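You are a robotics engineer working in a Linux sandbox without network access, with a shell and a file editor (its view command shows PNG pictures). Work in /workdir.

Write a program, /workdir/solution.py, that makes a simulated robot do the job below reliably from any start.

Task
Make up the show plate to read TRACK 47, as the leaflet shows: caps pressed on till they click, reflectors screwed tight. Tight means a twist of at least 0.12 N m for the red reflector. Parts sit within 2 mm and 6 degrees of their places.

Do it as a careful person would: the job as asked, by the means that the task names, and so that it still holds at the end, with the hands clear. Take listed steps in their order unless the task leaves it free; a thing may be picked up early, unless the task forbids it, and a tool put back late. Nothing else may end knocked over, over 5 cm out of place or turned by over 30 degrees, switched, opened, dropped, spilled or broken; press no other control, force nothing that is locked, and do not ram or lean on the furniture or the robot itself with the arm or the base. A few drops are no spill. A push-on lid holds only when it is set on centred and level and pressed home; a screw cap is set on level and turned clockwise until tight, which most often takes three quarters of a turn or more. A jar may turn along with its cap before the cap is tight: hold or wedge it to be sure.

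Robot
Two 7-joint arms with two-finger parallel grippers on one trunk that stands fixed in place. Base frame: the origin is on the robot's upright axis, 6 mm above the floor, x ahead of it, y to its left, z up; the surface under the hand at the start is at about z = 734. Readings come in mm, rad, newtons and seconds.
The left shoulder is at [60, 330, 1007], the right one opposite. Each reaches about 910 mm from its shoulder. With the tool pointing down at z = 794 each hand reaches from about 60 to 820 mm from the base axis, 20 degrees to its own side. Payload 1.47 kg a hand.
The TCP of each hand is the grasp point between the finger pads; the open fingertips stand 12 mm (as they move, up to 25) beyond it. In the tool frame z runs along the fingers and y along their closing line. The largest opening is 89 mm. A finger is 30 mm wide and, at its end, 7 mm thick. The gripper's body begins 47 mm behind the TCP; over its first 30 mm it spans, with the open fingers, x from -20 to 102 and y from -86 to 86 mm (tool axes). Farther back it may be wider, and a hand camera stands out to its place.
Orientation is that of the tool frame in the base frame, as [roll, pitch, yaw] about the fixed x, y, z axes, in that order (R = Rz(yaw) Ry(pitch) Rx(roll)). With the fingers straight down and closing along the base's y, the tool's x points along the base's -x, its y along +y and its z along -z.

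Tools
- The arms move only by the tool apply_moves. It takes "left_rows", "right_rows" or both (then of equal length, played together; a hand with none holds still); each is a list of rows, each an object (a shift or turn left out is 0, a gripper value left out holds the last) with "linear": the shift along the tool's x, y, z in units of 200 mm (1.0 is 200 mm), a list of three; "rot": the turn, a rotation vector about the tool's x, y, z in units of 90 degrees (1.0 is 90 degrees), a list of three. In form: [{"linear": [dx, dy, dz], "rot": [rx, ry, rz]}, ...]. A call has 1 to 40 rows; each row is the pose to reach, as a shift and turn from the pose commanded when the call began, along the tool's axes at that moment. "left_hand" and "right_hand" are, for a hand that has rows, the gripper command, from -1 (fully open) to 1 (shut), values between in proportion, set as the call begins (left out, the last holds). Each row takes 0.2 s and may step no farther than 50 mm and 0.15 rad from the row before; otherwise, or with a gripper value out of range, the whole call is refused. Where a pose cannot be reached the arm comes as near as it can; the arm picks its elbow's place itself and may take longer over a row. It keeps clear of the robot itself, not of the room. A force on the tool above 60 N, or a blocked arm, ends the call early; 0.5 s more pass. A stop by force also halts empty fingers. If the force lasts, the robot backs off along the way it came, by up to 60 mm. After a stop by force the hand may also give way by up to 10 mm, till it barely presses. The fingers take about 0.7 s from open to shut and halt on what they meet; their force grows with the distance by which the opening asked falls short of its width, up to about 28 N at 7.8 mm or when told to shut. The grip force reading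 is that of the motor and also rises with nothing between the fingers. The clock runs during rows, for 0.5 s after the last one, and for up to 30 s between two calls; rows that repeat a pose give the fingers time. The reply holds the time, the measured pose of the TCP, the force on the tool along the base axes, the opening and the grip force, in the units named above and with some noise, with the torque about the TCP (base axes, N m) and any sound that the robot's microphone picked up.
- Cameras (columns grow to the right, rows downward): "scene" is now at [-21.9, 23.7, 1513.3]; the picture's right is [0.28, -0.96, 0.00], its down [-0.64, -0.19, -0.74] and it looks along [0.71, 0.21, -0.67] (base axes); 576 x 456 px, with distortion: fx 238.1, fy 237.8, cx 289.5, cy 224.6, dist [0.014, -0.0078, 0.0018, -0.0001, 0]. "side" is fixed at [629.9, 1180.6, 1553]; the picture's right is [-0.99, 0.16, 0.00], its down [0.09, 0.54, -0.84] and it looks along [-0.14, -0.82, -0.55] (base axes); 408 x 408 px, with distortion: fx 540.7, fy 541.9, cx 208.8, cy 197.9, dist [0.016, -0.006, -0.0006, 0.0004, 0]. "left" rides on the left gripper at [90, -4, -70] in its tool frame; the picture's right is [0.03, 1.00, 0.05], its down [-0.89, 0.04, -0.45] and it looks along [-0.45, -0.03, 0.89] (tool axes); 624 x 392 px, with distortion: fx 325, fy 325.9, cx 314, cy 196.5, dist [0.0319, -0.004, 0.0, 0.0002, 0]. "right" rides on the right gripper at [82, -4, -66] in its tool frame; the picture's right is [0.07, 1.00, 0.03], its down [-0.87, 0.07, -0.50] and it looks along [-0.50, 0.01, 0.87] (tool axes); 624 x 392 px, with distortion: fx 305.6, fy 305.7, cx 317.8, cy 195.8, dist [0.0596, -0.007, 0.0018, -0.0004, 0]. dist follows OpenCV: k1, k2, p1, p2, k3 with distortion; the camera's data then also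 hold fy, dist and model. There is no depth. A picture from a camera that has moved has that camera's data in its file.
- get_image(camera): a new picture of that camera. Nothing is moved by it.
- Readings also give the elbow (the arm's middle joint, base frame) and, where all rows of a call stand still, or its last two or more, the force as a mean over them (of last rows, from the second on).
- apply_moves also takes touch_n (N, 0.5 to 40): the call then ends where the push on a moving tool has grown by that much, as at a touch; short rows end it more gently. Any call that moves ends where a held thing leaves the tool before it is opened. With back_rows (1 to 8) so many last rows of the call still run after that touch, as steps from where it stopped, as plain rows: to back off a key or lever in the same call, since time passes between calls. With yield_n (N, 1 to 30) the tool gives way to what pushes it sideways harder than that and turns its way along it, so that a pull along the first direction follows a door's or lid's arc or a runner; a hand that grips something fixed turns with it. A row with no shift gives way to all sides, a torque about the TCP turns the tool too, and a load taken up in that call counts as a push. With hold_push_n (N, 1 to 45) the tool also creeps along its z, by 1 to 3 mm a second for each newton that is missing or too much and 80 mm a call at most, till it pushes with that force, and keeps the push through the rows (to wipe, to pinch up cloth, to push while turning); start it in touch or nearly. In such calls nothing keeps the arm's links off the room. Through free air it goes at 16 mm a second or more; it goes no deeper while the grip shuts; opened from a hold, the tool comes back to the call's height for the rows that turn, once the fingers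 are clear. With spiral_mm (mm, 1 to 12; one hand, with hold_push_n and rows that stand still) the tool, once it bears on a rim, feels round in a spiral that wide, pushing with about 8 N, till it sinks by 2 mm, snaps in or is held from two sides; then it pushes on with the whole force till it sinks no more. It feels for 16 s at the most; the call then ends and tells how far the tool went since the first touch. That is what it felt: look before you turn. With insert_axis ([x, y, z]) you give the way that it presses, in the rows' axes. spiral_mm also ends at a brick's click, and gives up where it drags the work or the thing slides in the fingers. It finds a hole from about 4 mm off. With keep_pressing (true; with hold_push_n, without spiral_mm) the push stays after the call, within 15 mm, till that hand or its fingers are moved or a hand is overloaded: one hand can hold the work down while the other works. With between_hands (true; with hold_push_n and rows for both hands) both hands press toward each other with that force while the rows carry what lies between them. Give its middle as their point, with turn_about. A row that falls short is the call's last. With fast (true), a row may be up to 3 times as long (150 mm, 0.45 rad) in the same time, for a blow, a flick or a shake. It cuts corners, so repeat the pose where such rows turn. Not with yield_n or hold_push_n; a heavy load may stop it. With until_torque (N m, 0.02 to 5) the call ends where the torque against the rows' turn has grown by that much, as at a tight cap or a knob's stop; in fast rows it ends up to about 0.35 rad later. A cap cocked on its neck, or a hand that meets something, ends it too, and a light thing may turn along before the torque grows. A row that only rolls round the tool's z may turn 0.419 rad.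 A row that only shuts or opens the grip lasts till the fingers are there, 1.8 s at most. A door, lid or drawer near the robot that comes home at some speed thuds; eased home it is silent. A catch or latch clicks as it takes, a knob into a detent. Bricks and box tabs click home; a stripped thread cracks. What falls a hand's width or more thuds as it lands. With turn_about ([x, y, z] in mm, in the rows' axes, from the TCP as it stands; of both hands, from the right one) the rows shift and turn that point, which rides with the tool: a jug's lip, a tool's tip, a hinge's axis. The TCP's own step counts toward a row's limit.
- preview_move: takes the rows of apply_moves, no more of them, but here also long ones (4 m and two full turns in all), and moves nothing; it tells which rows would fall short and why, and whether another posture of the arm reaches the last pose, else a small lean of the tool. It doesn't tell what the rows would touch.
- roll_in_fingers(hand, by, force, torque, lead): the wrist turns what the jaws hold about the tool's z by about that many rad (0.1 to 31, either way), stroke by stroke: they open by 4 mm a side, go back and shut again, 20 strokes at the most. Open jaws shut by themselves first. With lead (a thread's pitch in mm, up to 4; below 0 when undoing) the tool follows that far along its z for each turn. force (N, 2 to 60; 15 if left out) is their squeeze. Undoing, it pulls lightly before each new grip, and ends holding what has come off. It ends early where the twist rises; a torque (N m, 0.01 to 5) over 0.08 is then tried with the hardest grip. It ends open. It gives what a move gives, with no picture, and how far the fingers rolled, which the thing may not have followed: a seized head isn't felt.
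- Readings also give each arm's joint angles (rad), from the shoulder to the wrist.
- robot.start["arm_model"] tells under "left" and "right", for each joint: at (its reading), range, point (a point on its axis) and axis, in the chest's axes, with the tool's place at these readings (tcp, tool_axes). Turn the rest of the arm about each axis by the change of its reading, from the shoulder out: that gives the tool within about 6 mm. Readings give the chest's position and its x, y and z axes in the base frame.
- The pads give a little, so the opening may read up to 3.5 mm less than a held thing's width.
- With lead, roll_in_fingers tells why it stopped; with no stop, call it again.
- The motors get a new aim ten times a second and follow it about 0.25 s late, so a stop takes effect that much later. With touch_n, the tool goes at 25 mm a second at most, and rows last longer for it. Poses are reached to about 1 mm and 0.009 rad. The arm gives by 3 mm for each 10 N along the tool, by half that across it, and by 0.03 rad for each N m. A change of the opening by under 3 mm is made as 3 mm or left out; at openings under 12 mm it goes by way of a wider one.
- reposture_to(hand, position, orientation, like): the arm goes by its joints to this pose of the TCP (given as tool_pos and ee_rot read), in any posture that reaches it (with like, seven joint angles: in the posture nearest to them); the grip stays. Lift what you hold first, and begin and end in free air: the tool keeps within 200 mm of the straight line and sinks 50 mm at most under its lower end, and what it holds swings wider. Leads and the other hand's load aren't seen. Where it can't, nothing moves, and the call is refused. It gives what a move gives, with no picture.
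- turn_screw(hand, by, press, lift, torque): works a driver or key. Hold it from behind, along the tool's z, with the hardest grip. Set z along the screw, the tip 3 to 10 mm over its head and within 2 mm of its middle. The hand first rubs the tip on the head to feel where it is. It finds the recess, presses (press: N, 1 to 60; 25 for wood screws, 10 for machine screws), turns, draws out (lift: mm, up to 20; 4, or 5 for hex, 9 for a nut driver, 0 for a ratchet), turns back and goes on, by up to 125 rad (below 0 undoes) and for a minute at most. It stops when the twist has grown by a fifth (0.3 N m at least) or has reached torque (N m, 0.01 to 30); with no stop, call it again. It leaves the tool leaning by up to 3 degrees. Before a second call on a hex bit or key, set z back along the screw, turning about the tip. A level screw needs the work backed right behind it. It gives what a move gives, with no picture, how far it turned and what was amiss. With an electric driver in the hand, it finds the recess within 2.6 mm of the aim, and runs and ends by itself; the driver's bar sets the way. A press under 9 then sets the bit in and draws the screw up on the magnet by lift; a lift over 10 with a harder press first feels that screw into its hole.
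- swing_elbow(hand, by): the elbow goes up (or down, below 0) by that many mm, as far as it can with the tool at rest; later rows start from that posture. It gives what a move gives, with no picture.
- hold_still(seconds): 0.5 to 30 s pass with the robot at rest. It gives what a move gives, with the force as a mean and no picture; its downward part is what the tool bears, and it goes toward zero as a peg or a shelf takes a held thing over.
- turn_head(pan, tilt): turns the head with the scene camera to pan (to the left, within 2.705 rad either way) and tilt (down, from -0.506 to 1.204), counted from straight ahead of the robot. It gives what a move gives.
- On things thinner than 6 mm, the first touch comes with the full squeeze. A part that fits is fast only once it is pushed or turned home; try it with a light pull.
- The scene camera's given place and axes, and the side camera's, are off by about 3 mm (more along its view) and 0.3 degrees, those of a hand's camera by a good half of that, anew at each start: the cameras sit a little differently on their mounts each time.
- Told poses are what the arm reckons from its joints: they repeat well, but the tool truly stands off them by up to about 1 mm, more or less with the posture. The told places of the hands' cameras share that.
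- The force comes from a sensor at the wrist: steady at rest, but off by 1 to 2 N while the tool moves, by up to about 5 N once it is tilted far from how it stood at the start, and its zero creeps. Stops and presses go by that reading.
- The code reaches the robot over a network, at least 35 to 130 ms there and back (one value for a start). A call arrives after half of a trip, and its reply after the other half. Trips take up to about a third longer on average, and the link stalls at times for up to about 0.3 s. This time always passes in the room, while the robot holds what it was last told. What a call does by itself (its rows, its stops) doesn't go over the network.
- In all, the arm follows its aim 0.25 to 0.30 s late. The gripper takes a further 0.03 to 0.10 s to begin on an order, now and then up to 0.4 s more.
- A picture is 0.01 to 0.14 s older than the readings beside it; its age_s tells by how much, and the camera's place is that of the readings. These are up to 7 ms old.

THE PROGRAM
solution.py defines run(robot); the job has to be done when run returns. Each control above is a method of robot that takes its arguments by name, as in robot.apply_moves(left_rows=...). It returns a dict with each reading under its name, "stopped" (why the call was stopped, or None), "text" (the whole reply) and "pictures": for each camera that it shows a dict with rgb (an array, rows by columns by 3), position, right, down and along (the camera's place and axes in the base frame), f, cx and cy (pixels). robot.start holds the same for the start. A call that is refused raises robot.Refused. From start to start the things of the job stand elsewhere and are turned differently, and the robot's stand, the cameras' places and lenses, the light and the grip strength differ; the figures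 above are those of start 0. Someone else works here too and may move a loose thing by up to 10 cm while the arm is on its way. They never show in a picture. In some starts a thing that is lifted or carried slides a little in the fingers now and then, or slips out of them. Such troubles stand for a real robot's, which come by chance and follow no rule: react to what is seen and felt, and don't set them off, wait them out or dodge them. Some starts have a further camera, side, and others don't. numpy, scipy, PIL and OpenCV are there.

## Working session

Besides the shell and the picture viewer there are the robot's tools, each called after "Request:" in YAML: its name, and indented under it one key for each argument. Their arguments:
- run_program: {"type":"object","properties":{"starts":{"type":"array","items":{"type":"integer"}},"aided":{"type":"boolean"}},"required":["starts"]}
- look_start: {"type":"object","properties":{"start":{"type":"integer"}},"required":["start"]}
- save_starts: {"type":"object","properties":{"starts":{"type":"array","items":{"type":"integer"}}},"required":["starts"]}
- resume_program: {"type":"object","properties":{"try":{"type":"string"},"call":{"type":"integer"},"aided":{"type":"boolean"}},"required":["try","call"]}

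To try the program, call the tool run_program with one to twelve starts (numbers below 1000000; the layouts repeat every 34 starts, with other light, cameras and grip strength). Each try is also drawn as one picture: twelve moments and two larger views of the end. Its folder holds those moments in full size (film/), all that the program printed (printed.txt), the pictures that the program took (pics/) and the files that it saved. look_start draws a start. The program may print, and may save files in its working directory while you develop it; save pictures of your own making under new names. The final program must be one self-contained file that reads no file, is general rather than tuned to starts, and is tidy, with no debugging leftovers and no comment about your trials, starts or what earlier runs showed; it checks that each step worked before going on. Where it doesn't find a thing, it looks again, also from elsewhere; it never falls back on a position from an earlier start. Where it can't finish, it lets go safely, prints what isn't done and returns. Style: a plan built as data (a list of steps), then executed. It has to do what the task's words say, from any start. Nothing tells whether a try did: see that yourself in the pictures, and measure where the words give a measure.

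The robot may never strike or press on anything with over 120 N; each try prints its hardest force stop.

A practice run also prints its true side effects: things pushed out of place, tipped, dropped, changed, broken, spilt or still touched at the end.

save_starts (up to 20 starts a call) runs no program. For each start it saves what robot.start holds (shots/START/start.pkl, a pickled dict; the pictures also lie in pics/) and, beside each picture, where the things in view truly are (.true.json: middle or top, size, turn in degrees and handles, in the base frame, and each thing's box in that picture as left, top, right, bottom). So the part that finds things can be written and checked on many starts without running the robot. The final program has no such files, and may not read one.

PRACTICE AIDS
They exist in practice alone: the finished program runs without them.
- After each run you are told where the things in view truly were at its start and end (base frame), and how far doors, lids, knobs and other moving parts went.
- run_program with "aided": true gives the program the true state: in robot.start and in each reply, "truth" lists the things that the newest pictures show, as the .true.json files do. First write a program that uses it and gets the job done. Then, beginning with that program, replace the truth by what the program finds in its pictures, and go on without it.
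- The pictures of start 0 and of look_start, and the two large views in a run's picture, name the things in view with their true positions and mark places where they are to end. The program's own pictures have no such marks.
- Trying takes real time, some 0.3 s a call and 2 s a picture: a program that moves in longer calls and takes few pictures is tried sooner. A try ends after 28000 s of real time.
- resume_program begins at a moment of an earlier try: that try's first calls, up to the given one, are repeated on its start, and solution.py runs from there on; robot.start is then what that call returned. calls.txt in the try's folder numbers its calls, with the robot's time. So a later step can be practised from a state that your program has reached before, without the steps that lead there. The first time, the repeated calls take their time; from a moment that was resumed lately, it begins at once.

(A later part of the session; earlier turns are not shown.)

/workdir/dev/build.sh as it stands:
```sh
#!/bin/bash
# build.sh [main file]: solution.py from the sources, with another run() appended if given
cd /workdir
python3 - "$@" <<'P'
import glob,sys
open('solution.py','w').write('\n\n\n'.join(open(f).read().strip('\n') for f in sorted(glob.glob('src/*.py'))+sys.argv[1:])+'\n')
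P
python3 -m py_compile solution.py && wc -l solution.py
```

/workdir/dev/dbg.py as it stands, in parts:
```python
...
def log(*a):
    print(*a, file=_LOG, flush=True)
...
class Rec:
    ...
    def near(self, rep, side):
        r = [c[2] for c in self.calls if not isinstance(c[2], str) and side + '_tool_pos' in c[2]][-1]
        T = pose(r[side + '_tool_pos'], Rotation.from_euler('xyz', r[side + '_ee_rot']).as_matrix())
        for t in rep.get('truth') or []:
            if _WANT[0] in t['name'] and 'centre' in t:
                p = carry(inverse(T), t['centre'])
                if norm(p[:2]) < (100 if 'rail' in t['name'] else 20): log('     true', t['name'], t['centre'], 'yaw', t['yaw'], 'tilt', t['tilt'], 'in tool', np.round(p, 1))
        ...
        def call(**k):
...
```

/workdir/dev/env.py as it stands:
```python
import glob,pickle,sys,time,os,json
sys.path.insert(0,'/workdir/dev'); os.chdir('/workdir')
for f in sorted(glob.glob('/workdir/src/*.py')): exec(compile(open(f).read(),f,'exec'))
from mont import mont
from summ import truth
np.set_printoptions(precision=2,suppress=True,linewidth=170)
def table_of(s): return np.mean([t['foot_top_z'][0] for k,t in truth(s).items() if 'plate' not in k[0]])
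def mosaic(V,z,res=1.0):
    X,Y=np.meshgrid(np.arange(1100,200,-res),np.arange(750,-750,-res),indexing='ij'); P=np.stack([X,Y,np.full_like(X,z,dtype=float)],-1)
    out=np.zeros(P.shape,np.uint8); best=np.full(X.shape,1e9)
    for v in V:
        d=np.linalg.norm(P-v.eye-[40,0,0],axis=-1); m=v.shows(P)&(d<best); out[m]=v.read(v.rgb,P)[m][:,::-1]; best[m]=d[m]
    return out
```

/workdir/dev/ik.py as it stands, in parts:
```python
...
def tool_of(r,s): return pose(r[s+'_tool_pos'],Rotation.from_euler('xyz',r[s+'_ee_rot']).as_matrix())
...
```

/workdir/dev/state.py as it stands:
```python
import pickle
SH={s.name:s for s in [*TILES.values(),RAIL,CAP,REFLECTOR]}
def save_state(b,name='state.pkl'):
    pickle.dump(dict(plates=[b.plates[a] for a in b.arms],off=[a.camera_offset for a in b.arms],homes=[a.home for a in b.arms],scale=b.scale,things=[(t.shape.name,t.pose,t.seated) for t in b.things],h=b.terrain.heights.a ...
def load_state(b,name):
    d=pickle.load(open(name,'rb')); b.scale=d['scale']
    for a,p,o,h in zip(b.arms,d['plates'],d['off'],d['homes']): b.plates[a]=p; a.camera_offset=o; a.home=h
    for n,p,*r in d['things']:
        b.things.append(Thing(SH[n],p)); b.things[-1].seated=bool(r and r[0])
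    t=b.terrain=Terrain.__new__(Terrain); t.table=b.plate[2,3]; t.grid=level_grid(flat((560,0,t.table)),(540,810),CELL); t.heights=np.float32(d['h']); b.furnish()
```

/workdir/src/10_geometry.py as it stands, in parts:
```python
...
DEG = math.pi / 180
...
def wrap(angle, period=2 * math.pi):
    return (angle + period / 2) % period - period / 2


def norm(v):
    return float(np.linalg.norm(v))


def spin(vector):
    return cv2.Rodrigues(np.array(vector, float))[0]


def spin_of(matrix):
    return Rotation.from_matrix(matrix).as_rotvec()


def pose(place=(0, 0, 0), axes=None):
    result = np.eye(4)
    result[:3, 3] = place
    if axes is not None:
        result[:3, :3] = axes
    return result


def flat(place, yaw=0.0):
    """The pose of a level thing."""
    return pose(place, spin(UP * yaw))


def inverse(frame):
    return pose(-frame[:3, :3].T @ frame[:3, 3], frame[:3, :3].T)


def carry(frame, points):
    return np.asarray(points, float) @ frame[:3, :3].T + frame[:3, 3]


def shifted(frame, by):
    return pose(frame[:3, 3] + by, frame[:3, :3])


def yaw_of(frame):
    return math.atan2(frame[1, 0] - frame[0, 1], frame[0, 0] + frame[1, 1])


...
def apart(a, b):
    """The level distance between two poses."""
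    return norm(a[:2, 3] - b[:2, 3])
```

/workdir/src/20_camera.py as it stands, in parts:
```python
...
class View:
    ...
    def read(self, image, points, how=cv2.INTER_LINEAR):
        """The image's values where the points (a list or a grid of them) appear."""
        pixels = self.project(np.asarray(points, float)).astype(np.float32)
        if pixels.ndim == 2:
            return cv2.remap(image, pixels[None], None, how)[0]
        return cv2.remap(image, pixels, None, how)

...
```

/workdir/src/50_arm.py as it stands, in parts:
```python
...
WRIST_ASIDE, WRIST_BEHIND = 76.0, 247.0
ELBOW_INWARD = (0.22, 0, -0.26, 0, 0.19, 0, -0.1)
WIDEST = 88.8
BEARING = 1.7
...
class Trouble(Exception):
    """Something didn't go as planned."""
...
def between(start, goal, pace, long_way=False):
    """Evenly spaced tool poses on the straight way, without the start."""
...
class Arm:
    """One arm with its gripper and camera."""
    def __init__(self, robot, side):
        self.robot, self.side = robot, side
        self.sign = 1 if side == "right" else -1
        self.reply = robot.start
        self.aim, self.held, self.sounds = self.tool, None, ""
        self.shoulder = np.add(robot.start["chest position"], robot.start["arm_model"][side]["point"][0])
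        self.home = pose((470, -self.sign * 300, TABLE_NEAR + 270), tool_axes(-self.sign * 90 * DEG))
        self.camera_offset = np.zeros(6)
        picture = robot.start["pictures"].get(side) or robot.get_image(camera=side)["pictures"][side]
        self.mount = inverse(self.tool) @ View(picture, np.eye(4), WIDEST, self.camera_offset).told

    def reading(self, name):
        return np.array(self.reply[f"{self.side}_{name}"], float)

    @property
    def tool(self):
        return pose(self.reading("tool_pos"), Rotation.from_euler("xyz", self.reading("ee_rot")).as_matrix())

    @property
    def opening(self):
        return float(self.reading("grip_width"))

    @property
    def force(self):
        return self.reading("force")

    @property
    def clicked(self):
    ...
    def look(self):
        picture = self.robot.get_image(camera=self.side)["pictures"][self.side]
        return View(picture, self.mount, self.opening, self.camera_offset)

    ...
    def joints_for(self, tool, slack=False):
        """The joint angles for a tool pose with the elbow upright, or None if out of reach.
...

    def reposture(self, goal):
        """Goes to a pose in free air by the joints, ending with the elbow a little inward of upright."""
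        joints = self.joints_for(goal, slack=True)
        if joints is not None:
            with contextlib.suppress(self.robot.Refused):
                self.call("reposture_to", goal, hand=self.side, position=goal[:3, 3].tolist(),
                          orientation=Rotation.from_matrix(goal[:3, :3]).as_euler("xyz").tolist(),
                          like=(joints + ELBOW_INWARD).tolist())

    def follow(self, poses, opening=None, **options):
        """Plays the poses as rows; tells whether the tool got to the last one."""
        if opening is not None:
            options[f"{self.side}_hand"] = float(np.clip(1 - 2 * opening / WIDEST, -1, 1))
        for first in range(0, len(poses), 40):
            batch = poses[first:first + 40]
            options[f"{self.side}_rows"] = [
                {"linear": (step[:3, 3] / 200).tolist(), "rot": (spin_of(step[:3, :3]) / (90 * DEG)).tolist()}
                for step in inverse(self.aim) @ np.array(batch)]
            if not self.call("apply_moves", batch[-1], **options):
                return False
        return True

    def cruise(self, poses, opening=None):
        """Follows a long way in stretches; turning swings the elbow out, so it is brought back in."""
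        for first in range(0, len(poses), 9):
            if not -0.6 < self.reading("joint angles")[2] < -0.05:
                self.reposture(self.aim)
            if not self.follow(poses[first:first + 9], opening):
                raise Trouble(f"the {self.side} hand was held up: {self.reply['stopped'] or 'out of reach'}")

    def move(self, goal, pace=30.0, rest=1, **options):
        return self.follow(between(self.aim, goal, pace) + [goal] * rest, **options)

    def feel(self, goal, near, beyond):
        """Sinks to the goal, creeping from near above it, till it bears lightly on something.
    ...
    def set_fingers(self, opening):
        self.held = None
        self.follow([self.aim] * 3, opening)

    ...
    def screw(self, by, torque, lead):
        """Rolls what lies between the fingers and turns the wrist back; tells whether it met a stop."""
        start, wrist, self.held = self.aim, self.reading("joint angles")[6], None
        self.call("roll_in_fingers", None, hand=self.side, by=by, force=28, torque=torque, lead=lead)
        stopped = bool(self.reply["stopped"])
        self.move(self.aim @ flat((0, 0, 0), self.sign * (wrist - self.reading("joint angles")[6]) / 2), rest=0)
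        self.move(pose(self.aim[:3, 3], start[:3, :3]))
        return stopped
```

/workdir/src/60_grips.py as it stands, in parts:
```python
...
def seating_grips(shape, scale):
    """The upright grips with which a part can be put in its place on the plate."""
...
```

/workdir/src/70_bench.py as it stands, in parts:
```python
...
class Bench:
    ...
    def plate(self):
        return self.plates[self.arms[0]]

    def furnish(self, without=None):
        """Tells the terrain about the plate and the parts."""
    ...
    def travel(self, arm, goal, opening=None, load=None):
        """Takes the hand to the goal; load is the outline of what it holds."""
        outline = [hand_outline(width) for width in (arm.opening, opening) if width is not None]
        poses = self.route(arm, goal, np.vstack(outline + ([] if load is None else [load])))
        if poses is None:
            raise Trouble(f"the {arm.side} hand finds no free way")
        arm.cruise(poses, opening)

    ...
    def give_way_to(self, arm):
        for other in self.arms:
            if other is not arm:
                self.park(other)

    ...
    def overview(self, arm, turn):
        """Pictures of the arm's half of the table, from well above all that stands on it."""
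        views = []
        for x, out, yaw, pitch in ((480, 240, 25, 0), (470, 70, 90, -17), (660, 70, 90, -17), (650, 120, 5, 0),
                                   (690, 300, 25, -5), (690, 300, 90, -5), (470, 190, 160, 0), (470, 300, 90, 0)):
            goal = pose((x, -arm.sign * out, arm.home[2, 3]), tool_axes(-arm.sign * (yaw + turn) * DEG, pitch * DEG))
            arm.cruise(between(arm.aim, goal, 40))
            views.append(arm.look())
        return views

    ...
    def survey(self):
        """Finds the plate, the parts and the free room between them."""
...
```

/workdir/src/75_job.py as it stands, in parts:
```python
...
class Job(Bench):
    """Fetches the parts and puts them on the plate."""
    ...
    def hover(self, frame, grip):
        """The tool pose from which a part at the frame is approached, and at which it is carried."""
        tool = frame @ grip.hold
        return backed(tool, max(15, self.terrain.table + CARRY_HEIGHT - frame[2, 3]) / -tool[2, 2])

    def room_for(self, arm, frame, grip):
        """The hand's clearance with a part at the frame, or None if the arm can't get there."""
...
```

View /workdir/dev/m1.png

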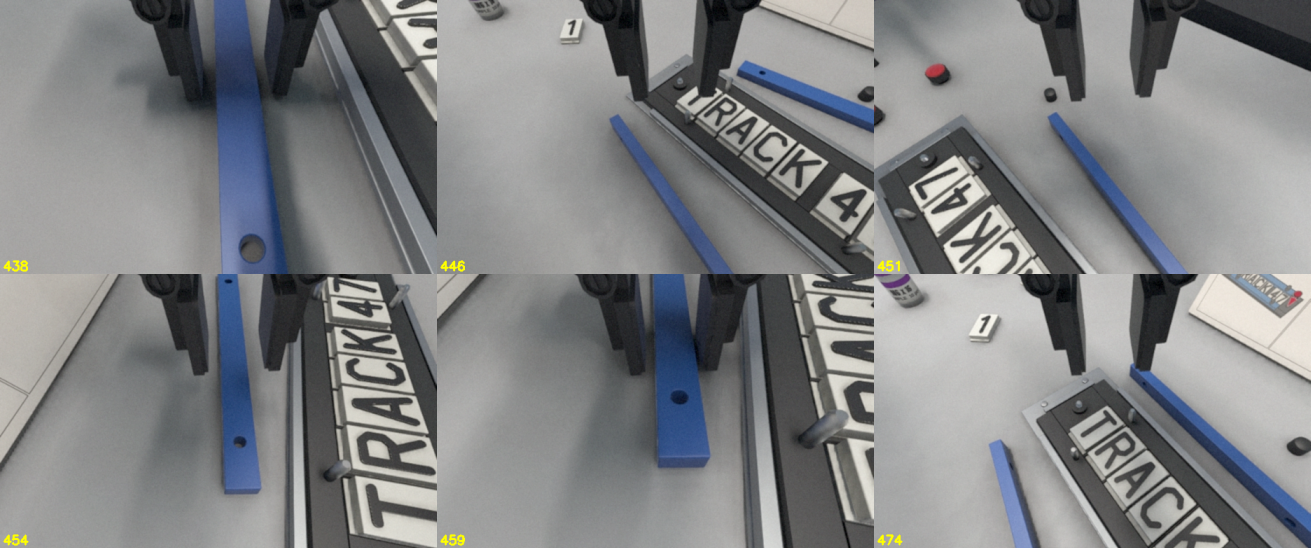

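```bash
cd /workdir
python3 - <<'P'
s=open('src/50_arm.py').read()
s=s.replace("ELBOW_INWARD = (0.22, 0, -0.26, 0, 0.19, 0, -0.1)\n","")
s=s.replace('''        self.shoulder = np.add(robot.start["chest position"], robot.start["arm_model"][side]["point"][0])
''','''        self.model = {name: np.array(robot.start["arm_model"][side][name], float)
                      for name in ("at", "range", "axis", "point", "tcp")}
        self.chest = pose(robot.start["chest position"])
        self.shoulder = carry(self.chest, self.model["point"][0])
''')
s=s.replace("self.home = pose((470, -self.sign * 300","self.home = pose((500, -self.sign * 300")
s=s.replace('''    @property
    def force(self):''','''    @property
    def joints(self):
        return self.reading("joint angles")

    @property
    def force(self):''').replace('self.reading("joint angles")[6]','self.joints[6]')
i=s.index("    def reposture"); j=s.index("    def follow")
s=s[:i]+'''    def kinematics(self, joints):
        """The Jacobian (in m and rad) and the elbow's place at the joint angles."""
        frame, axes, points = self.chest, [], []
        for turn, axis, point in zip(joints - self.model["at"], self.model["axis"], self.model["point"]):
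            axes.append(frame[:3, :3] @ axis)
            points.append(carry(frame, point))
            frame = frame @ pose(point, spin(axis * turn)) @ pose(-point)
        return np.c_[np.cross(axes, carry(frame, self.model["tcp"]) - points) / 1000, axes].T, points[3]

    def postures(self, tool):
        """Joint angles for a tool pose with the elbow about upright, from the innermost outward."""
        upright = self.joints_for(tool, slack=True)
        if upright is None:
            return []
        swing = np.linalg.svd(self.kinematics(upright)[0])[2][-1]
        return sorted((upright + swing * amount for amount in (-0.5, -0.25, 0, 0.25, 0.5)),
                      key=lambda joints: -self.sign * self.kinematics(joints)[1][1])

    def tidy_rows(self, joints, poses):
        """How many of the poses the arm can follow before its elbow strays outward or far inward."""
        for count, (start, end) in enumerate(zip([self.aim] + poses, poses)):
            step = np.r_[(end - start)[:3, 3] / 1000, spin_of(end[:3, :3] @ start[:3, :3].T)]
            joints = joints + np.linalg.pinv(self.kinematics(joints)[0]) @ step
            bound = min(self.sign * self.shoulder[1], self.sign * (0.7 * self.shoulder[1] + 0.3 * end[1, 3]))
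            if (self.sign * self.kinematics(joints)[1][1] < bound - 12 or abs(joints[2]) > 0.7
                    or abs(joints[6]) > self.model["range"][6, 1] - 0.03):
                return count
        return len(poses)

    def reposture(self, goal, ahead=()):
        """Goes to a pose in free air by the joints, into the best posture for the poses ahead."""
        postures = self.postures(goal)
        if postures:
            with contextlib.suppress(self.robot.Refused):
                self.call("reposture_to", goal, hand=self.side, position=goal[:3, 3].tolist(),
                          orientation=Rotation.from_matrix(goal[:3, :3]).as_euler("xyz").tolist(),
                          like=max(postures, key=lambda joints: self.tidy_rows(joints, list(ahead))).tolist())

'''+s[j:]
i=s.index("    def cruise"); j=s.index("    def move")
s=s[:i]+'''    def cruise(self, poses, opening=None):
        """Follows a long way in stretches; the elbow drifts on the way, so it is brought back in."""
        while poses:
            if self.tidy_rows(self.joints, poses[:4]) < len(poses[:4]):
                self.reposture(self.aim, poses)
            count = max(3, self.tidy_rows(self.joints, poses))
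            if not self.follow(poses[:count], opening):
                raise Trouble(f"the {self.side} hand was held up: {self.reply['stopped'] or 'out of reach'}")
            poses = poses[count:]

'''+s[j:]
open('src/50_arm.py','w').write(s)
s=open('src/70_bench.py').read()
s=s.replace("(470, 190, 160, 0), (470, 300, 90, 0))","(470, 190, 160, 0), (500, 300, 90, 0))")
open('src/70_bench.py','w').write(s)
s=open('dev/dbg.py').read()
s=s.replace("""q3={rep[s+'_joint angles'][2]}\"""","""q3={rep[s+'_elbow'][1]}\"""")
open('dev/dbg.py','w').write(s)
P
cat > dev/main_x.py <<'P'
NAMES={'letter t tile':'tile T','letter r tile':'tile R','letter a tile':'tile A','letter c tile':'tile C','letter k tile':'tile K','figure four tile':'tile 4','figure seven tile':'tile 7','figure one tile':'tile 1','letter p tile':'tile P','clamp rail':'rail','black push cap':'cap','red reflector':'reflector'}
def true_of(rep,shape,near):
    c=[t for t in rep.get('truth',[]) if NAMES.get(t['name'])==shape.name]
    return min(c,key=lambda t:norm(np.array(t['centre'][:2])-near[:2,3])) if c else None
def run(robot):
    b=Job(robot); b.survey(); save_state(b); log('@@ survey done',len(robot.calls)); n=0
    for rnd in range(3):
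      for arm in b.arms:
        for thing in [t for t in b.things if (t.pose[1,3]>b.plate[1,3]-40)==(arm.side=='left')]:
          for rep in range(3):
            if thing.seated: continue
            b.furnish(thing)
            G=[(b.room_for(arm,thing.pose,g) or -9,g) for g in seating_grips(thing.shape,b.scale)]
            room,g=max(G,key=lambda x:min(x[0],8)-0.01*abs((arm.joints_for(thing.pose@x[1].hold) if x[0]>-9 else [0]*7)[6]))
            if room<1: continue
            n+=1; sq=(10,3)[n%2]
            try:
                b.give_way_to(arm); b.furnish(thing); h=b.hover(thing.pose,g)
                if rep==0: b.travel(arm,h,g.gap); arm.look()
                arm.move(h,opening=g.gap)
                t=true_of(arm.reply,thing.shape,thing.pose)
                if t is None or t['tilt']>5 or t['foot_top_z'][0]>b.terrain.table+2: thing.seated=True; continue
                yaw=yaw_of(thing.pose); yaw+=wrap(t['yaw']*DEG-yaw,thing.shape.period) if thing.shape.period else 0
                p=flat((*t['centre'][:2],b.terrain.table),yaw); far=apart(p,thing.pose)>5 or abs(wrap(yaw-yaw_of(thing.pose)))>0.1; thing.pose=p
                if far: continue
                h=b.hover(p,g); arm.move(h,rest=0); arm.move(p@g.hold,10); arm.set_fingers(g.width-sq); arm.held=None
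                k=0
                for k,goal in enumerate((h,shifted(h,(-60,0,0)),h)):
                    ok=arm.move(goal,10 if k==0 else 25); t=true_of(arm.reply,thing.shape,goal)
                    if not ok: break
                    d=carry(inverse(arm.tool@inverse(g.hold)),t['centre'])-(0,0,thing.shape.height/2)
                    if norm(d)>2 or t['tilt']>1: log('@@ slide',n,thing.shape.name,sq,k,np.round(d,1),t['tilt'],arm.opening)
                if not ok:
                    arm.set_fingers(g.gap); t=true_of(arm.reply,thing.shape,arm.tool)
                    log('@@ DROP',n,thing.shape.name,sq,k,np.round(t['centre']-arm.tool[:3,3])[:2],'dyaw',round(wrap(t['yaw']*DEG-yaw,thing.shape.period or 7)/DEG),'tilt',t['tilt'],t['foot_top_z'],str(arm.reply['stopped'])[:25]); arm.move(h); continue
                arm.feel(p@g.hold,4,1); arm.set_fingers(g.gap); arm.move(h)
            except Trouble as e: log('@@ trouble',e)
    log('@@ picks',n)
P
dev/build.sh dev/state.py dev/main_x.py dev/dbg.py
```

```text
1555 solution.py
```

Request:
run_program:
  starts: [3]
  aided: true

```text
start 3: the program crashed; ended at 196 s after 111 calls; force stops 0; side effects: none; picture: runs/022_start3/film.png
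truly, at the start (base frame, mm): letter t tile middle [633.0, 237.0, 742.0], turned -117.0 degrees; letter r tile middle [443.0, -53.0, 742.0], turned 119.0 degrees; letter a tile middle [408.0, 347.0, 742.0], turned -45.0 degrees; letter c tile middle [791.0, 250.0, 742.0], turned 137.0 degrees; letter k tile middle [436.0, 244.0, 742.0], turned 106.0 degrees; figure four tile middle [555.0, 353.0, 742.0], turned -108.0 degrees; figure seven tile middle [736.0, 318.0, 742.0], turned 44.0 degrees; clamp rail middle [670.0, -35.0, 742.0], turned -77.0 degrees; clamp rail middle [730.0, 23.0, 742.0], turned -81.0 degrees; black push cap middle [442.0, -143.0, 743.0], turned 93.0 degrees; black push cap middle [736.0, -134.0, 743.0], turned 67.0 degrees; black push cap middle [709.0, -48.0, 743.0], turned 123.0 degrees; black push cap middle [582.0, -363.0, 743.0], turned 162.0 degrees; red reflector middle [609.0, -258.0, 746.0], turned -35.0 degrees; red reflector middle [525.0, -268.0, 746.0], turned 12.0 degrees; show plate back middle [575.0, -29.0, 753.0], turned -87.0 degrees
truly, at the end (base frame, mm): letter t tile middle [633.0, 237.0, 742.0], turned -117.0 degrees; letter r tile middle [440.0, -57.0, 742.0], turned 119.0 degrees; letter a tile middle [408.0, 347.0, 742.0], turned -45.0 degrees; letter c tile middle [791.0, 250.0, 742.0], turned 137.0 degrees; letter k tile middle [436.0, 244.0, 742.0], turned 106.0 degrees; figure four tile middle [555.0, 353.0, 742.0], turned -108.0 degrees; figure seven tile middle [736.0, 318.0, 742.0], turned 44.0 degrees; clamp rail middle [670.0, -35.0, 742.0], turned -77.0 degrees; clamp rail middle [730.0, 23.0, 742.0], turned -81.0 degrees; black push cap middle [442.0, -143.0, 743.0], turned 93.0 degrees; black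 push cap middle [736.0, -134.0, 743.0], turned 67.0 degrees; black push cap middle [709.0, -48.0, 743.0], turned 123.0 degrees; black push cap middle [582.0, -363.0, 743.0], turned 162.0 degrees; red reflector middle [609.0, -258.0, 746.0], turned -35.0 degrees; red reflector middle [525.0, -268.0, 746.0], turned 12.0 degrees; show plate back middle [575.0, -29.0, 753.0], turned -87.0 degrees
Traceback (most recent call last):
  File "solution.py", line 1551, in run
    _run(rec)
    ~~~~^^^^^
  File "solution.py", line 1455, in run
    G=[(b.room_for(arm,thing.pose,g) or -9,g) for g in seating_grips(thing.shape,b.scale)]
                                                       ~~~~~~~~~~~~~^^^^^^^^^^^^^^^^^^^^^
  File "solution.py", line 924, in seating_grips
    middle = POCKETS[shape.name[-1]] * scale
             ~~~~~~~^^^^^^^^^^^^^^^^
KeyError: '1'
```

```bash
cd /workdir; grep '@@\|leant\|Error' runs/022_start3/log.txt | cut -c1-150; grep ' r [0-9]' runs/022_start3/log.txt | grep -o 'q3=[-0-9.]*' | cut -c4- | sort -n | head -3; grep -c repos runs/022_start3/log.txt
```

```text
@@ survey done 76
KeyError: '1'
-334.0
-331.9
-323.9
6
```

```bash
cd /workdir && sed -i "s/            if thing.seated: continue/            if thing.seated or thing.shape.name in ('tile 1','tile P'): continue/" dev/main_x.py && dev/build.sh dev/state.py dev/main_x.py dev/dbg.py
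```

```text
1555 solution.py
```

Request:
run_program:
  starts: [3,5,7]
  aided: true

```text
start 3: the program ran to its end; ended at 1714 s after 1088 calls; force stops 0; side effects: none; picture: runs/023_start3/film.png
truly, at the start (base frame, mm): letter t tile middle [633.0, 237.0, 742.0], turned -117.0 degrees; letter r tile middle [443.0, -53.0, 742.0], turned 119.0 degrees; letter a tile middle [408.0, 347.0, 742.0], turned -45.0 degrees; letter c tile middle [791.0, 250.0, 742.0], turned 137.0 degrees; letter k tile middle [436.0, 244.0, 742.0], turned 106.0 degrees; figure four tile middle [555.0, 353.0, 742.0], turned -108.0 degrees; figure seven tile middle [736.0, 318.0, 742.0], turned 44.0 degrees; clamp rail middle [670.0, -35.0, 742.0], turned -77.0 degrees; clamp rail middle [730.0, 23.0, 742.0], turned -81.0 degrees; black push cap middle [442.0, -143.0, 743.0], turned 93.0 degrees; black push cap middle [736.0, -134.0, 743.0], turned 67.0 degrees; black push cap middle [709.0, -48.0, 743.0], turned 123.0 degrees; black push cap middle [582.0, -363.0, 743.0], turned 162.0 degrees; red reflector middle [609.0, -258.0, 746.0], turned -35.0 degrees; red reflector middle [525.0, -268.0, 746.0], turned 12.0 degrees; show plate back middle [575.0, -29.0, 753.0], turned -87.0 degrees
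truly, at the end (base frame, mm): letter t tile middle [644.0, 231.0, 742.0], turned -120.0 degrees; letter r tile middle [455.0, -53.0, 742.0], turned 119.0 degrees; letter a tile middle [408.0, 347.0, 742.0], turned -45.0 degrees; letter c tile middle [791.0, 250.0, 742.0], turned 137.0 degrees; letter k tile middle [447.0, 243.0, 742.0], turned 106.0 degrees; figure four tile middle [508.0, 352.0, 742.0], turned -109.0 degrees; figure seven tile middle [741.0, 317.0, 742.0], turned 44.0 degrees; clamp rail middle [670.0, -35.0, 742.0], turned -77.0 degrees; clamp rail middle [730.0, 23.0, 742.0], turned -81.0 degrees; black push cap middle [457.0, -157.0, 743.0], turned 94.0 degrees; black push cap middle [736.0, -200.0, 743.0], turned 72.0 degrees; black push cap middle [709.0, -48.0, 743.0], turned 123.0 degrees; black push cap middle [588.0, -369.0, 743.0], turned 160.0 degrees; red reflector middle [614.0, -265.0, 746.0], turned -35.0 degrees; red reflector middle [531.0, -280.0, 746.0], turned 9.0 degrees; figure one tile middle [529.0, 283.0, 742.0], turned -39.0 degrees

start 5: the program ran to its end; ended at 2364 s after 1454 calls; force stops 0; side effects: none; picture: runs/023_start5/film.png
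truly, at the start (base frame, mm): letter t tile middle [488.0, 203.0, 737.0], turned -98.0 degrees; letter r tile middle [471.0, -6.0, 737.0], turned -170.0 degrees; letter a tile middle [752.0, 208.0, 737.0], turned -32.0 degrees; letter c tile middle [672.0, 382.0, 737.0], turned 14.0 degrees; letter k tile middle [605.0, 266.0, 737.0], turned -23.0 degrees; figure four tile middle [671.0, 256.0, 737.0], turned 89.0 degrees; figure seven tile middle [489.0, 333.0, 737.0], turned -7.0 degrees; clamp rail middle [679.0, 35.0, 737.0], turned -100.0 degrees; clamp rail middle [754.0, -13.0, 737.0], turned -90.0 degrees; black push cap middle [666.0, -235.0, 738.0], turned -93.0 degrees; black push cap middle [509.0, -81.0, 738.0], turned 108.0 degrees; black push cap middle [505.0, -264.0, 738.0], turned -17.0 degrees; black push cap middle [761.0, -307.0, 738.0], turned 163.0 degrees; red reflector middle [538.0, -318.0, 740.0], turned 54.0 degrees; red reflector middle [513.0, -354.0, 740.0], turned -141.0 degrees; figure one tile middle [542.0, 260.0, 737.0], turned -92.0 degrees
truly, at the end (base frame, mm): letter t tile middle [516.0, 197.0, 737.0], turned -98.0 degrees; letter r tile middle [482.0, 43.0, 737.0], turned -162.0 degrees; letter a tile middle [755.0, 208.0, 737.0], turned -32.0 degrees; letter c tile middle [672.0, 382.0, 737.0], turned 14.0 degrees; letter k tile middle [607.0, 262.0, 737.0], turned -22.0 degrees; figure four tile middle [690.0, 256.0, 737.0], turned 90.0 degrees; figure seven tile middle [490.0, 307.0, 737.0], turned -7.0 degrees; clamp rail middle [699.0, 32.0, 737.0], turned -100.0 degrees; clamp rail middle [754.0, -13.0, 737.0], turned -90.0 degrees; black push cap middle [669.0, -238.0, 738.0], turned -97.0 degrees; black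 push cap middle [514.0, -82.0, 738.0], turned 110.0 degrees; black push cap middle [510.0, -265.0, 738.0], turned -14.0 degrees; black push cap middle [764.0, -306.0, 738.0], turned 161.0 degrees; red reflector middle [551.0, -327.0, 740.0], turned 51.0 degrees; red reflector middle [527.0, -362.0, 740.0], turned -145.0 degrees; figure one tile middle [542.0, 260.0, 737.0], turned -92.0 degrees

start 7: the program ran to its end; ended at 1840 s after 1197 calls; force stops 0; side effects: none; picture: runs/023_start7/film.png
truly, at the start (base frame, mm): letter t tile middle [742.0, 379.0, 744.0], turned -40.0 degrees; letter r tile middle [615.0, 472.0, 744.0], turned -91.0 degrees; letter a tile middle [399.0, 428.0, 744.0], turned -177.0 degrees; letter c tile middle [690.0, 444.0, 744.0], turned -65.0 degrees; letter k tile middle [815.0, 394.0, 744.0], turned 15.0 degrees; figure four tile middle [700.0, 188.0, 744.0], turned 35.0 degrees; figure seven tile middle [450.0, 57.0, 744.0], turned 180.0 degrees; clamp rail middle [749.0, -34.0, 744.0], turned 101.0 degrees; clamp rail middle [389.0, 260.0, 744.0], turned 100.0 degrees; black push cap middle [554.0, -207.0, 745.0], turned -136.0 degrees; black push cap middle [685.0, -178.0, 745.0], turned -80.0 degrees; black push cap middle [695.0, 61.0, 745.0], turned -132.0 degrees; black push cap middle [585.0, -217.0, 745.0], turned -95.0 degrees; red reflector middle [468.0, 0.0, 748.0], turned 83.0 degrees; red reflector middle [409.0, -83.0, 748.0], turned 124.0 degrees; figure one tile middle [524.0, 321.0, 744.0], turned -139.0 degrees
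truly, at the end (base frame, mm): letter t tile middle [751.0, 384.0, 744.0], turned -40.0 degrees; letter r tile middle [615.0, 472.0, 744.0], turned -91.0 degrees; letter a tile middle [406.0, 429.0, 744.0], turned -177.0 degrees; letter c tile middle [690.0, 444.0, 744.0], turned -65.0 degrees; letter k tile middle [815.0, 394.0, 744.0], turned 15.0 degrees; figure four tile middle [706.0, 185.0, 744.0], turned 35.0 degrees; figure seven tile middle [453.0, 55.0, 744.0], turned 180.0 degrees; clamp rail middle [749.0, -34.0, 744.0], turned 101.0 degrees; clamp rail middle [409.0, 259.0, 744.0], turned 100.0 degrees; black push cap middle [559.0, -195.0, 745.0], turned -133.0 degrees; black push cap middle [690.0, -186.0, 745.0], turned -85.0 degrees; black push cap middle [697.0, 61.0, 745.0], turned -131.0 degrees; black push cap middle [588.0, -210.0, 745.0], turned -98.0 degrees; red reflector middle [491.0, -4.0, 748.0], turned 81.0 degrees; red reflector middle [414.0, -84.0, 748.0], turned 125.0 degrees; show plate back middle [611.0, 64.0, 755.0], turned -84.0 degrees
```

```bash
cd /workdir; for d in runs/023*; do echo $d; grep '@@\|leant\|Error' $d/log.txt | cut -c1-150 | head -60; grep ' r [0-9]' $d/log.txt | grep -o 'q3=[-0-9.]*' | cut -c4- | sort -n | head -1; done
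```

```text
runs/023_start3
@@ survey done 76
@@ slide 11 tile 7 3 0 [-2.1 -0.3  0.6] 0 44.0
@@ slide 11 tile 7 3 1 [-2.1 -0.3 -0.1] 0 44.0
@@ slide 11 tile 7 3 2 [-2.1  0.7  0.2] 0 44.0
@@ slide 12 tile 7 10 2 [-2.1 -0.3  0.6] 0 44.0
@@ slide 27 reflector 3 0 [-2.1  0.2 -0.7] 0 24.8
@@ slide 31 tile R 3 1 [2.5 0.  0.1] 0 44.0
@@ slide 31 tile R 3 2 [2.  0.3 0.3] 0 44.0
@@ slide 33 tile R 3 0 [ 2.5 -0.4 -0.4] 0 44.0
@@ slide 33 tile R 3 1 [ 2.5  0.1 -0.7] 0 44.0
@@ slide 33 tile R 3 2 [ 2.5 -0.1  0.2] 0 44.0
@@ slide 34 tile T 10 0 [ 2.1  0.1 -0.9] 0 44.0
@@ slide 34 tile T 10 1 [ 2.5  0.1 -1.1] 0 44.0
@@ slide 34 tile T 10 2 [ 2.8 -0.2 -0.7] 0 44.0
@@ DROP 35 tile T 3 0 [ -3. -11.] dyaw -3 tilt 0 [737.0, 747.0] None
@@ DROP 44 tile 4 10 1 [ 3. -3.] dyaw -1 tilt 0 [737.0, 747.0] None
@@ slide 48 cap 10 0 [-2.5 -1.3  0. ] 0 13.6
@@ slide 48 cap 10 2 [-1.9 -0.9  0. ] 0 13.6
@@ slide 49 cap 3 0 [-1.5 -1.4 -0.4] 0 13.6
@@ slide 49 cap 3 2 [-1.9 -2.  -0.3] 0 13.6
@@ slide 50 cap 10 0 [-1.9 -1.  -0.3] 0 13.6
@@ slide 50 cap 10 2 [-1.6 -1.8 -0.3] 0 13.6
@@ slide 52 reflector 10 0 [-4.1  0.2  0.3] 0 24.8
@@ slide 52 reflector 10 1 [-4.6 -0.  -0.4] 0 24.8
@@ slide 52 reflector 10 2 [-5.  -0.3  0. ] 0 24.8
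@@ slide 53 reflector 3 0 [-3.4  0.1 -0.1] 0 24.8
@@ slide 53 reflector 3 1 [-3.9  0.3 -0.6] 0 24.8
@@ slide 53 reflector 3 2 [-3.4  0.3 -0.4] 0 24.8
@@ slide 54 reflector 10 0 [-4.1  0.1 -0.9] 0 24.8
@@ slide 54 reflector 10 1 [-4.6 -0.5 -0.9] 0 24.8
@@ slide 54 reflector 10 2 [-4.5 -0.2 -0.8] 0 24.8
@@ slide 55 reflector 3 0 [-4.4 -0.6 -0.4] 0 24.8
@@ slide 55 reflector 3 1 [-3.8 -0.1 -1. ] 0 24.8
@@ slide 55 reflector 3 2 [-3.6 -0.4 -0.6] 0 24.8
@@ slide 56 reflector 10 0 [-4.5 -0.  -0.3] 0 24.8
@@ slide 56 reflector 10 1 [-3.8 -0.1  0. ] 0 24.8
@@ slide 56 reflector 10 2 [-4.6  0.6 -0.1] 0 24.8
@@ slide 57 reflector 3 0 [-4.6  0.4  0.6] 0 24.8
@@ slide 57 reflector 3 1 [-4.9  0.2  0. ] 0 24.8
@@ slide 57 reflector 3 2 [-4.7 -0.   0.4] 0 24.8
@@ slide 58 cap 10 0 [-4.6 -0.2 -0.2] 0 14.0
@@ slide 58 cap 10 1 [-4.8  0.5 -0.1] 0 14.0
@@ slide 58 cap 10 2 [-4.9  0.4 -0.2] 0 14.0
@@ slide 59 cap 3 0 [-5.3 -0.4  0.1] 0 14.0
@@ slide 59 cap 3 1 [-6.2 -0.1  0.1] 0 14.0
@@ slide 59 cap 3 2 [-5.4  0.4  0.2] 0 14.0
@@ slide 60 cap 10 0 [-5.5 -0.4 -0.2] 0 14.0
@@ slide 60 cap 10 1 [-4.9 -0.3 -1. ] 0 14.0
@@ slide 60 cap 10 2 [-5.7  0.3 -0.8] 0 14.0
@@ slide 73 cap 3 0 [-3.  -2.  -0.5] 0 13.6
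@@ slide 73 cap 3 1 [-3.8 -2.3 -0.3] 0 13.6
@@ slide 73 cap 3 2 [-3.  -2.1 -0.3] 0 13.6
@@ slide 74 cap 10 0 [-3.4 -1.8 -0.5] 0 13.6
@@ slide 74 cap 10 1 [-3.2 -1.3 -0.4] 0 13.6
@@ slide 74 cap 10 2 [-3.5 -1.5 -0.4] 0 13.6
@@ slide 75 cap 3 0 [-3.2 -1.8 -0.5] 0 13.6
@@ slide 75 cap 3 1 [-3.5 -1.6  0. ] 0 13.6
@@ slide 75 cap 3 2 [-2.6 -1.6 -0.1] 0 13.6
@@ slide 76 cap 10 0 [-1.4 -1.7  0.3] 0 13.6
@@ slide 76 cap 10 1 [-1.2 -2.3  0.7] 0 13.6
-357.0
runs/023_start5
@@ survey done 76
@@ slide 10 tile T 10 0 [-2.6  0.3 -1.1] 0 41.7
@@ slide 10 tile T 10 2 [-1.9  0.3 -1.5] 0 41.7
@@ slide 12 tile T 10 1 [-1.4 -0.1 -1.5] 0 41.7
@@ slide 13 tile 7 3 2 [-1.7  0.4 -1.1] 0 42.0
@@ slide 15 tile 7 3 2 [-2.   0.6 -0.3] 0 41.7
@@ slide 16 tile K 10 0 [-1.9  1.1 -1.8] 0 42.0
@@ slide 16 tile K 10 1 [-1.4  0.7 -2.2] 0 42.0
@@ slide 17 tile K 3 0 [-2.3  0.7 -1.3] 0 41.7
@@ slide 18 tile K 10 0 [-2.   1.2 -1.2] 0 41.7
@@ slide 18 tile K 10 1 [-2.   1.2 -0.7] 0 41.7
@@ slide 18 tile K 10 2 [-1.8  1.  -0.9] 0 41.7
@@ slide 19 tile A 3 0 [-2.5  1.1 -1.6] 0 41.7
@@ slide 19 tile A 3 1 [-3.   1.4 -1. ] 0 41.7
@@ slide 19 tile A 3 2 [-2.7  0.4 -1.1] 0 41.7
@@ slide 20 tile A 10 0 [-2.3  0.9 -1. ] 0 41.7
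@@ slide 20 tile A 10 1 [-2.7  0.6 -0.5] 0 41.7
@@ slide 20 tile A 10 2 [-2.9  0.6 -1. ] 0 41.7
@@ slide 21 tile A 3 0 [-2.4  1.2 -1.2] 0 41.7
@@ slide 21 tile A 3 1 [-1.8  1.  -1.6] 0 41.7
@@ slide 21 tile A 3 2 [-1.9  1.1 -1.4] 0 41.7
@@ slide 24 cap 10 0 [-1.1 -0.7 -1.8] 0 13.3
@@ slide 24 cap 10 2 [-0.  -0.3 -2. ] 0 13.3
@@ slide 27 cap 3 0 [-1.8 -0.9 -1. ] 0 13.3
@@ slide 27 cap 3 1 [-1.6 -0.7 -1.4] 0 13.3
@@ slide 27 cap 3 2 [-1.8  0.  -1.2] 0 13.3
@@ slide 28 cap 10 0 [-2.1 -0.7 -1.9] 0 13.3
@@ slide 28 cap 10 1 [-1.4 -0.5 -2.1] 0 13.3
@@ slide 28 cap 10 2 [-1.7 -0.3 -2.2] 0 13.3
@@ slide 29 cap 3 0 [-2.4 -1.  -0.6] 0 13.3
@@ slide 29 cap 3 1 [-3.1 -0.  -0.3] 0 13.3
@@ slide 29 cap 3 2 [-2.2 -0.9 -0.3] 0 13.3
@@ slide 30 cap 10 0 [-2.8 -0.7  0.3] 0 13.3
@@ slide 30 cap 10 1 [-2.2 -1.1  0. ] 0 13.3
@@ slide 30 cap 10 2 [-2.1 -0.4 -0.5] 0 13.3
@@ slide 31 cap 3 0 [-2.6  0.2 -1.5] 0 13.3
@@ slide 31 cap 3 1 [-2.4 -0.5 -1.6] 0 13.3
@@ slide 31 cap 3 2 [-3.1  0.2 -1.2] 0 13.3
@@ slide 32 cap 10 0 [-3.2 -0.4 -1.6] 0 13.3
@@ slide 32 cap 10 1 [-3.5 -0.2 -1.8] 0 13.3
@@ slide 32 cap 10 2 [-4.2 -0.1 -1.4] 0 13.3
@@ slide 33 cap 3 0 [-3.8 -0.  -2. ] 0 13.3
@@ slide 33 cap 3 1 [-3.4 -0.6 -1.9] 0 13.3
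@@ slide 33 cap 3 2 [-3.9 -0.5 -2.3] 0 13.3
@@ slide 34 reflector 10 0 [-2.2 -1.6  0.3] 0 23.6
@@ slide 34 reflector 10 1 [-2.3 -1.4  0.3] 0 23.6
@@ slide 34 reflector 10 2 [-2.3 -1.8 -0.5] 0 23.6
@@ slide 35 reflector 3 0 [-2.3 -2.1 -0.4] 0 23.6
@@ slide 35 reflector 3 1 [-1.3 -2.1 -0.7] 0 23.6
@@ slide 35 reflector 3 2 [-2.2 -1.1 -0.9] 0 23.6
@@ slide 36 reflector 10 0 [-1.5 -1.6 -1.2] 0 23.6
@@ slide 36 reflector 10 1 [-1.3 -2.  -0.7] 0 23.6
@@ slide 36 reflector 10 2 [-2.2 -1.9 -1. ] 0 23.6
@@ slide 37 reflector 3 0 [-2.4 -1.7 -1.2] 0 23.6
@@ slide 37 reflector 3 1 [-2.7 -2.3 -0.9] 0 23.6
@@ slide 37 reflector 3 2 [-2.8 -2.4 -0.8] 0 23.6
@@ slide 38 reflector 10 0 [-1.9 -1.2 -0.6] 2 23.6
@@ slide 38 reflector 10 1 [-1.5 -2.1 -1.2] 2 23.6
@@ slide 38 reflector 10 2 [-2.1 -1.2 -1.6] 2 23.6
@@ slide 39 reflector 3 0 [-1.3 -2.4 -1. ] 1 23.6
-353.0
runs/023_start7
@@ survey done 77
@@ slide 5 tile 4 3 0 [-1.7 -0.6 -1.5] 0 43.2
@@ slide 12 tile A 10 0 [ 1.4  0.4 -1.4] 0 43.2
@@ slide 29 reflector 3 0 [-2.2 -0.8 -1.4] 0 24.4
@@ slide 29 reflector 3 1 [-1.7 -1.6 -1.7] 0 24.4
@@ slide 29 reflector 3 2 [-2.3 -0.7 -1.8] 0 24.4
@@ slide 30 reflector 10 0 [-2.3 -1.2 -0.2] 0 24.4
@@ slide 30 reflector 10 1 [-2.  -0.5  0.1] 0 24.4
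@@ slide 30 reflector 10 2 [-2.1 -1.3 -0.1] 0 24.4
@@ slide 46 reflector 10 0 [-1.  -2.6 -0.4] 0 24.4
@@ slide 46 reflector 10 1 [-1.1 -2.9  0.1] 0 24.4
@@ slide 46 reflector 10 2 [-1.1 -2.3  0. ] 0 24.4
@@ slide 47 reflector 3 0 [-0.5 -2.7 -0.7] 1 24.4
@@ slide 47 reflector 3 1 [-0.2 -2.6 -1.1] 1 24.4
@@ slide 47 reflector 3 2 [-0.8 -2.8 -1.1] 1 24.4
@@ slide 48 reflector 10 0 [-1.  -2.3 -0.6] 0 24.4
@@ slide 48 reflector 10 1 [-1.  -2.8  0.1] 0 24.4
@@ slide 48 reflector 10 2 [-1.  -2.7 -0.4] 0 24.4
@@ slide 49 cap 3 0 [-3.6  0.1 -0.4] 0 13.7
@@ slide 49 cap 3 1 [-3.3  0.5 -0.8] 0 13.7
@@ slide 49 cap 3 2 [-4.   0.6 -0.9] 0 13.7
@@ slide 50 cap 10 0 [-3.5  0.1 -0.8] 0 13.7
@@ slide 50 cap 10 1 [-3.3 -0.2 -0.5] 0 13.7
@@ slide 50 cap 10 2 [-3.2  0.1 -0.2] 0 13.7
@@ slide 51 cap 3 0 [-3.7  0.8 -0.3] 0 13.7
@@ slide 51 cap 3 1 [-3.7 -0.4 -0.8] 0 13.7
@@ slide 51 cap 3 2 [-3.3  0.2 -0.8] 0 13.7
@@ slide 52 cap 10 0 [-2.9 -0.2 -0.4] 0 13.7
@@ slide 52 cap 10 1 [-3.2 -0.2 -1.1] 0 13.7
@@ slide 52 cap 10 2 [-2.6  0.2 -1.1] 0 13.7
@@ slide 53 cap 3 0 [-3.8 -0.6 -1.1] 0 13.7
@@ slide 53 cap 3 1 [-3.7 -0.9 -1.6] 0 13.7
@@ slide 53 cap 3 2 [-3.3 -1.1 -0.5] 0 13.7
@@ slide 54 cap 10 0 [-2.5 -0.8 -0.5] 0 13.7
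@@ slide 54 cap 10 1 [-3.1 -0.3 -0.8] 0 13.7
@@ slide 54 cap 10 2 [-3.3 -0.4 -0.8] 0 13.7
@@ slide 55 cap 3 0 [-3.8  0.3 -0.1] 0 13.7
@@ slide 55 cap 3 1 [-4.2 -0.3 -0.7] 0 13.7
@@ slide 55 cap 3 2 [-4.5  0.  -0.8] 0 13.7
@@ slide 56 cap 10 0 [-2.5  1.2 -0.9] 0 13.7
@@ slide 56 cap 10 1 [-2.5  1.3 -0.8] 0 13.7
@@ slide 56 cap 10 2 [-2.8  1.6 -0.8] 0 13.7
@@ slide 57 cap 3 0 [-3.6 -0.3 -0.8] 0 13.7
@@ slide 57 cap 3 1 [-4.  -0.2 -0.6] 0 13.7
@@ slide 57 cap 3 2 [-3.  -0.3 -0.4] 0 13.7
@@ slide 58 reflector 10 0 [-4.8 -2.7 -0.9] 0 24.4
@@ slide 58 reflector 10 1 [-4.3 -2.5 -0.2] 0 24.4
@@ slide 58 reflector 10 2 [-4.4 -2.1 -0.5] 0 24.4
@@ slide 59 reflector 3 0 [-5.1 -3.  -0.6] 1 24.4
@@ slide 59 reflector 3 1 [-5.2 -2.5 -0.3] 1 24.4
@@ slide 59 reflector 3 2 [-5.2 -3.  -0.5] 1 24.4
@@ slide 60 reflector 10 0 [-4.3 -2.  -0.7] 0 24.4
@@ slide 60 reflector 10 1 [-4.5 -2.1 -0.4] 0 24.4
@@ slide 60 reflector 10 2 [-4.1 -2.  -0.4] 0 24.4
@@ slide 61 cap 3 0 [-2.  -0.2 -2.4] 0 13.7
@@ slide 61 cap 3 1 [-2.  -0.6 -2.2] 0 13.7
@@ slide 61 cap 3 2 [-1.9 -0.2 -2.1] 0 13.7
@@ slide 62 cap 10 0 [-1.3 -0.3 -2.3] 0 13.7
@@ slide 62 cap 10 1 [-1.1 -0.7 -2.1] 0 13.7
@@ slide 62 cap 10 2 [-0.3 -0.2 -2.4] 0 13.7
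-339.1
```

```bash
cd /workdir && for d in runs/023*; do echo $d $(grep -c 'left the tool' $d/log.txt) $(grep '@@ picks' $d/log.txt); grep '@@ DROP\|@@ trouble\|leant' $d/log.txt | cut -c1-120 | head; done; cat > dev/t1.py <<'P'
from ik import *
C=pickle.load(open('runs/023_start3/calls.pkl','rb')); s='right'; aim=tool_of(C[0][2],s); out=[]
for n,(name,k,r) in enumerate(C):
    if name=='reposture_to' and k['hand']==s: aim=pose(k['position'],Rotation.from_euler('xyz',k['orientation']).as_matrix()); out.append((n,'R',np.zeros(3),np.zeros(3)))
    elif s+'_rows' in k:
        w=k[s+'_rows'][-1]; g=aim@pose(np.array(w['linear'])*200,spin(np.array(w['rot'])*math.pi/2)); t=tool_of(r,s)
        if "row's line" in r['text']: aim=min(between(aim,g,0.1),key=lambda a:norm(a-t)); tag='T'
        else: aim=g; tag='F' if abs(r[s+'_force'][2])>2 else '-'
        out.append((n,tag,(t-aim)[:3,3],spin_of(t[:3,:3]@aim[:3,:3].T)*1000,t[:3,3]))
seg=[]
for o in out:
    if o[1] in 'TR':
        if seg and 280<o[0]<700: print(o[0],o[1],len(seg),np.mean([x[2] for x in seg],0),np.mean([x[3] for x in seg],0),seg[-1][4])
        seg=[]
    elif o[1]=='-': seg.append(o)
P
python3 dev/t1.py | head -30
```

```text
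runs/023_start3 2 @@ picks 87
@@ DROP 35 tile T 3 0 [ -3. -11.] dyaw -3 tilt 0 [737.0, 747.0] None
@@ DROP 44 tile 4 10 1 [ 3. -3.] dyaw -1 tilt 0 [737.0, 747.0] None
runs/023_start5 0 @@ picks 117
runs/023_start7 0 @@ picks 93
@@ trouble the left hand finds no free way
295 T 21 [ 0.1  -0.6   0.12] [-5.57  2.44  3.41] [ 443.3 -144.   770. ]
334 T 35 [ 0.51 -0.08 -0.26] [-3.95  2.3   4.35] [ 525.8 -268.7  774. ]
346 T 10 [ 0.82 -0.79  0.3 ] [-3.94  0.81  1.2 ] [ 526.7 -270.2  774.1]
406 T 55 [ 1.3  -0.97  0.01] [-1.56 -1.37  2.75] [ 582.4 -363.7  769.5]
429 T 20 [ 1.41 -1.07  0.05] [-1.59 -2.    1.1 ] [ 584.5 -365.9  769.8]
588 T 12 [ 1.93 -1.42 -1.14] [-0.69 -2.66  1.51] [ 445.8 -144.7  768.6]
600 T 10 [ 2.53 -1.43  0.02] [-0.38 -2.53  1.6 ] [ 448.6 -146.8  769.8]
612 T 10 [ 3.08 -1.55  0.08] [-0.19 -2.42  1.8 ] [ 452.  -149.   769.5]
683 T 66 [ 3.65 -1.22  0.3 ] [ 1.21 -1.66  2.28] [ 532.5 -276.7  773.9]
```

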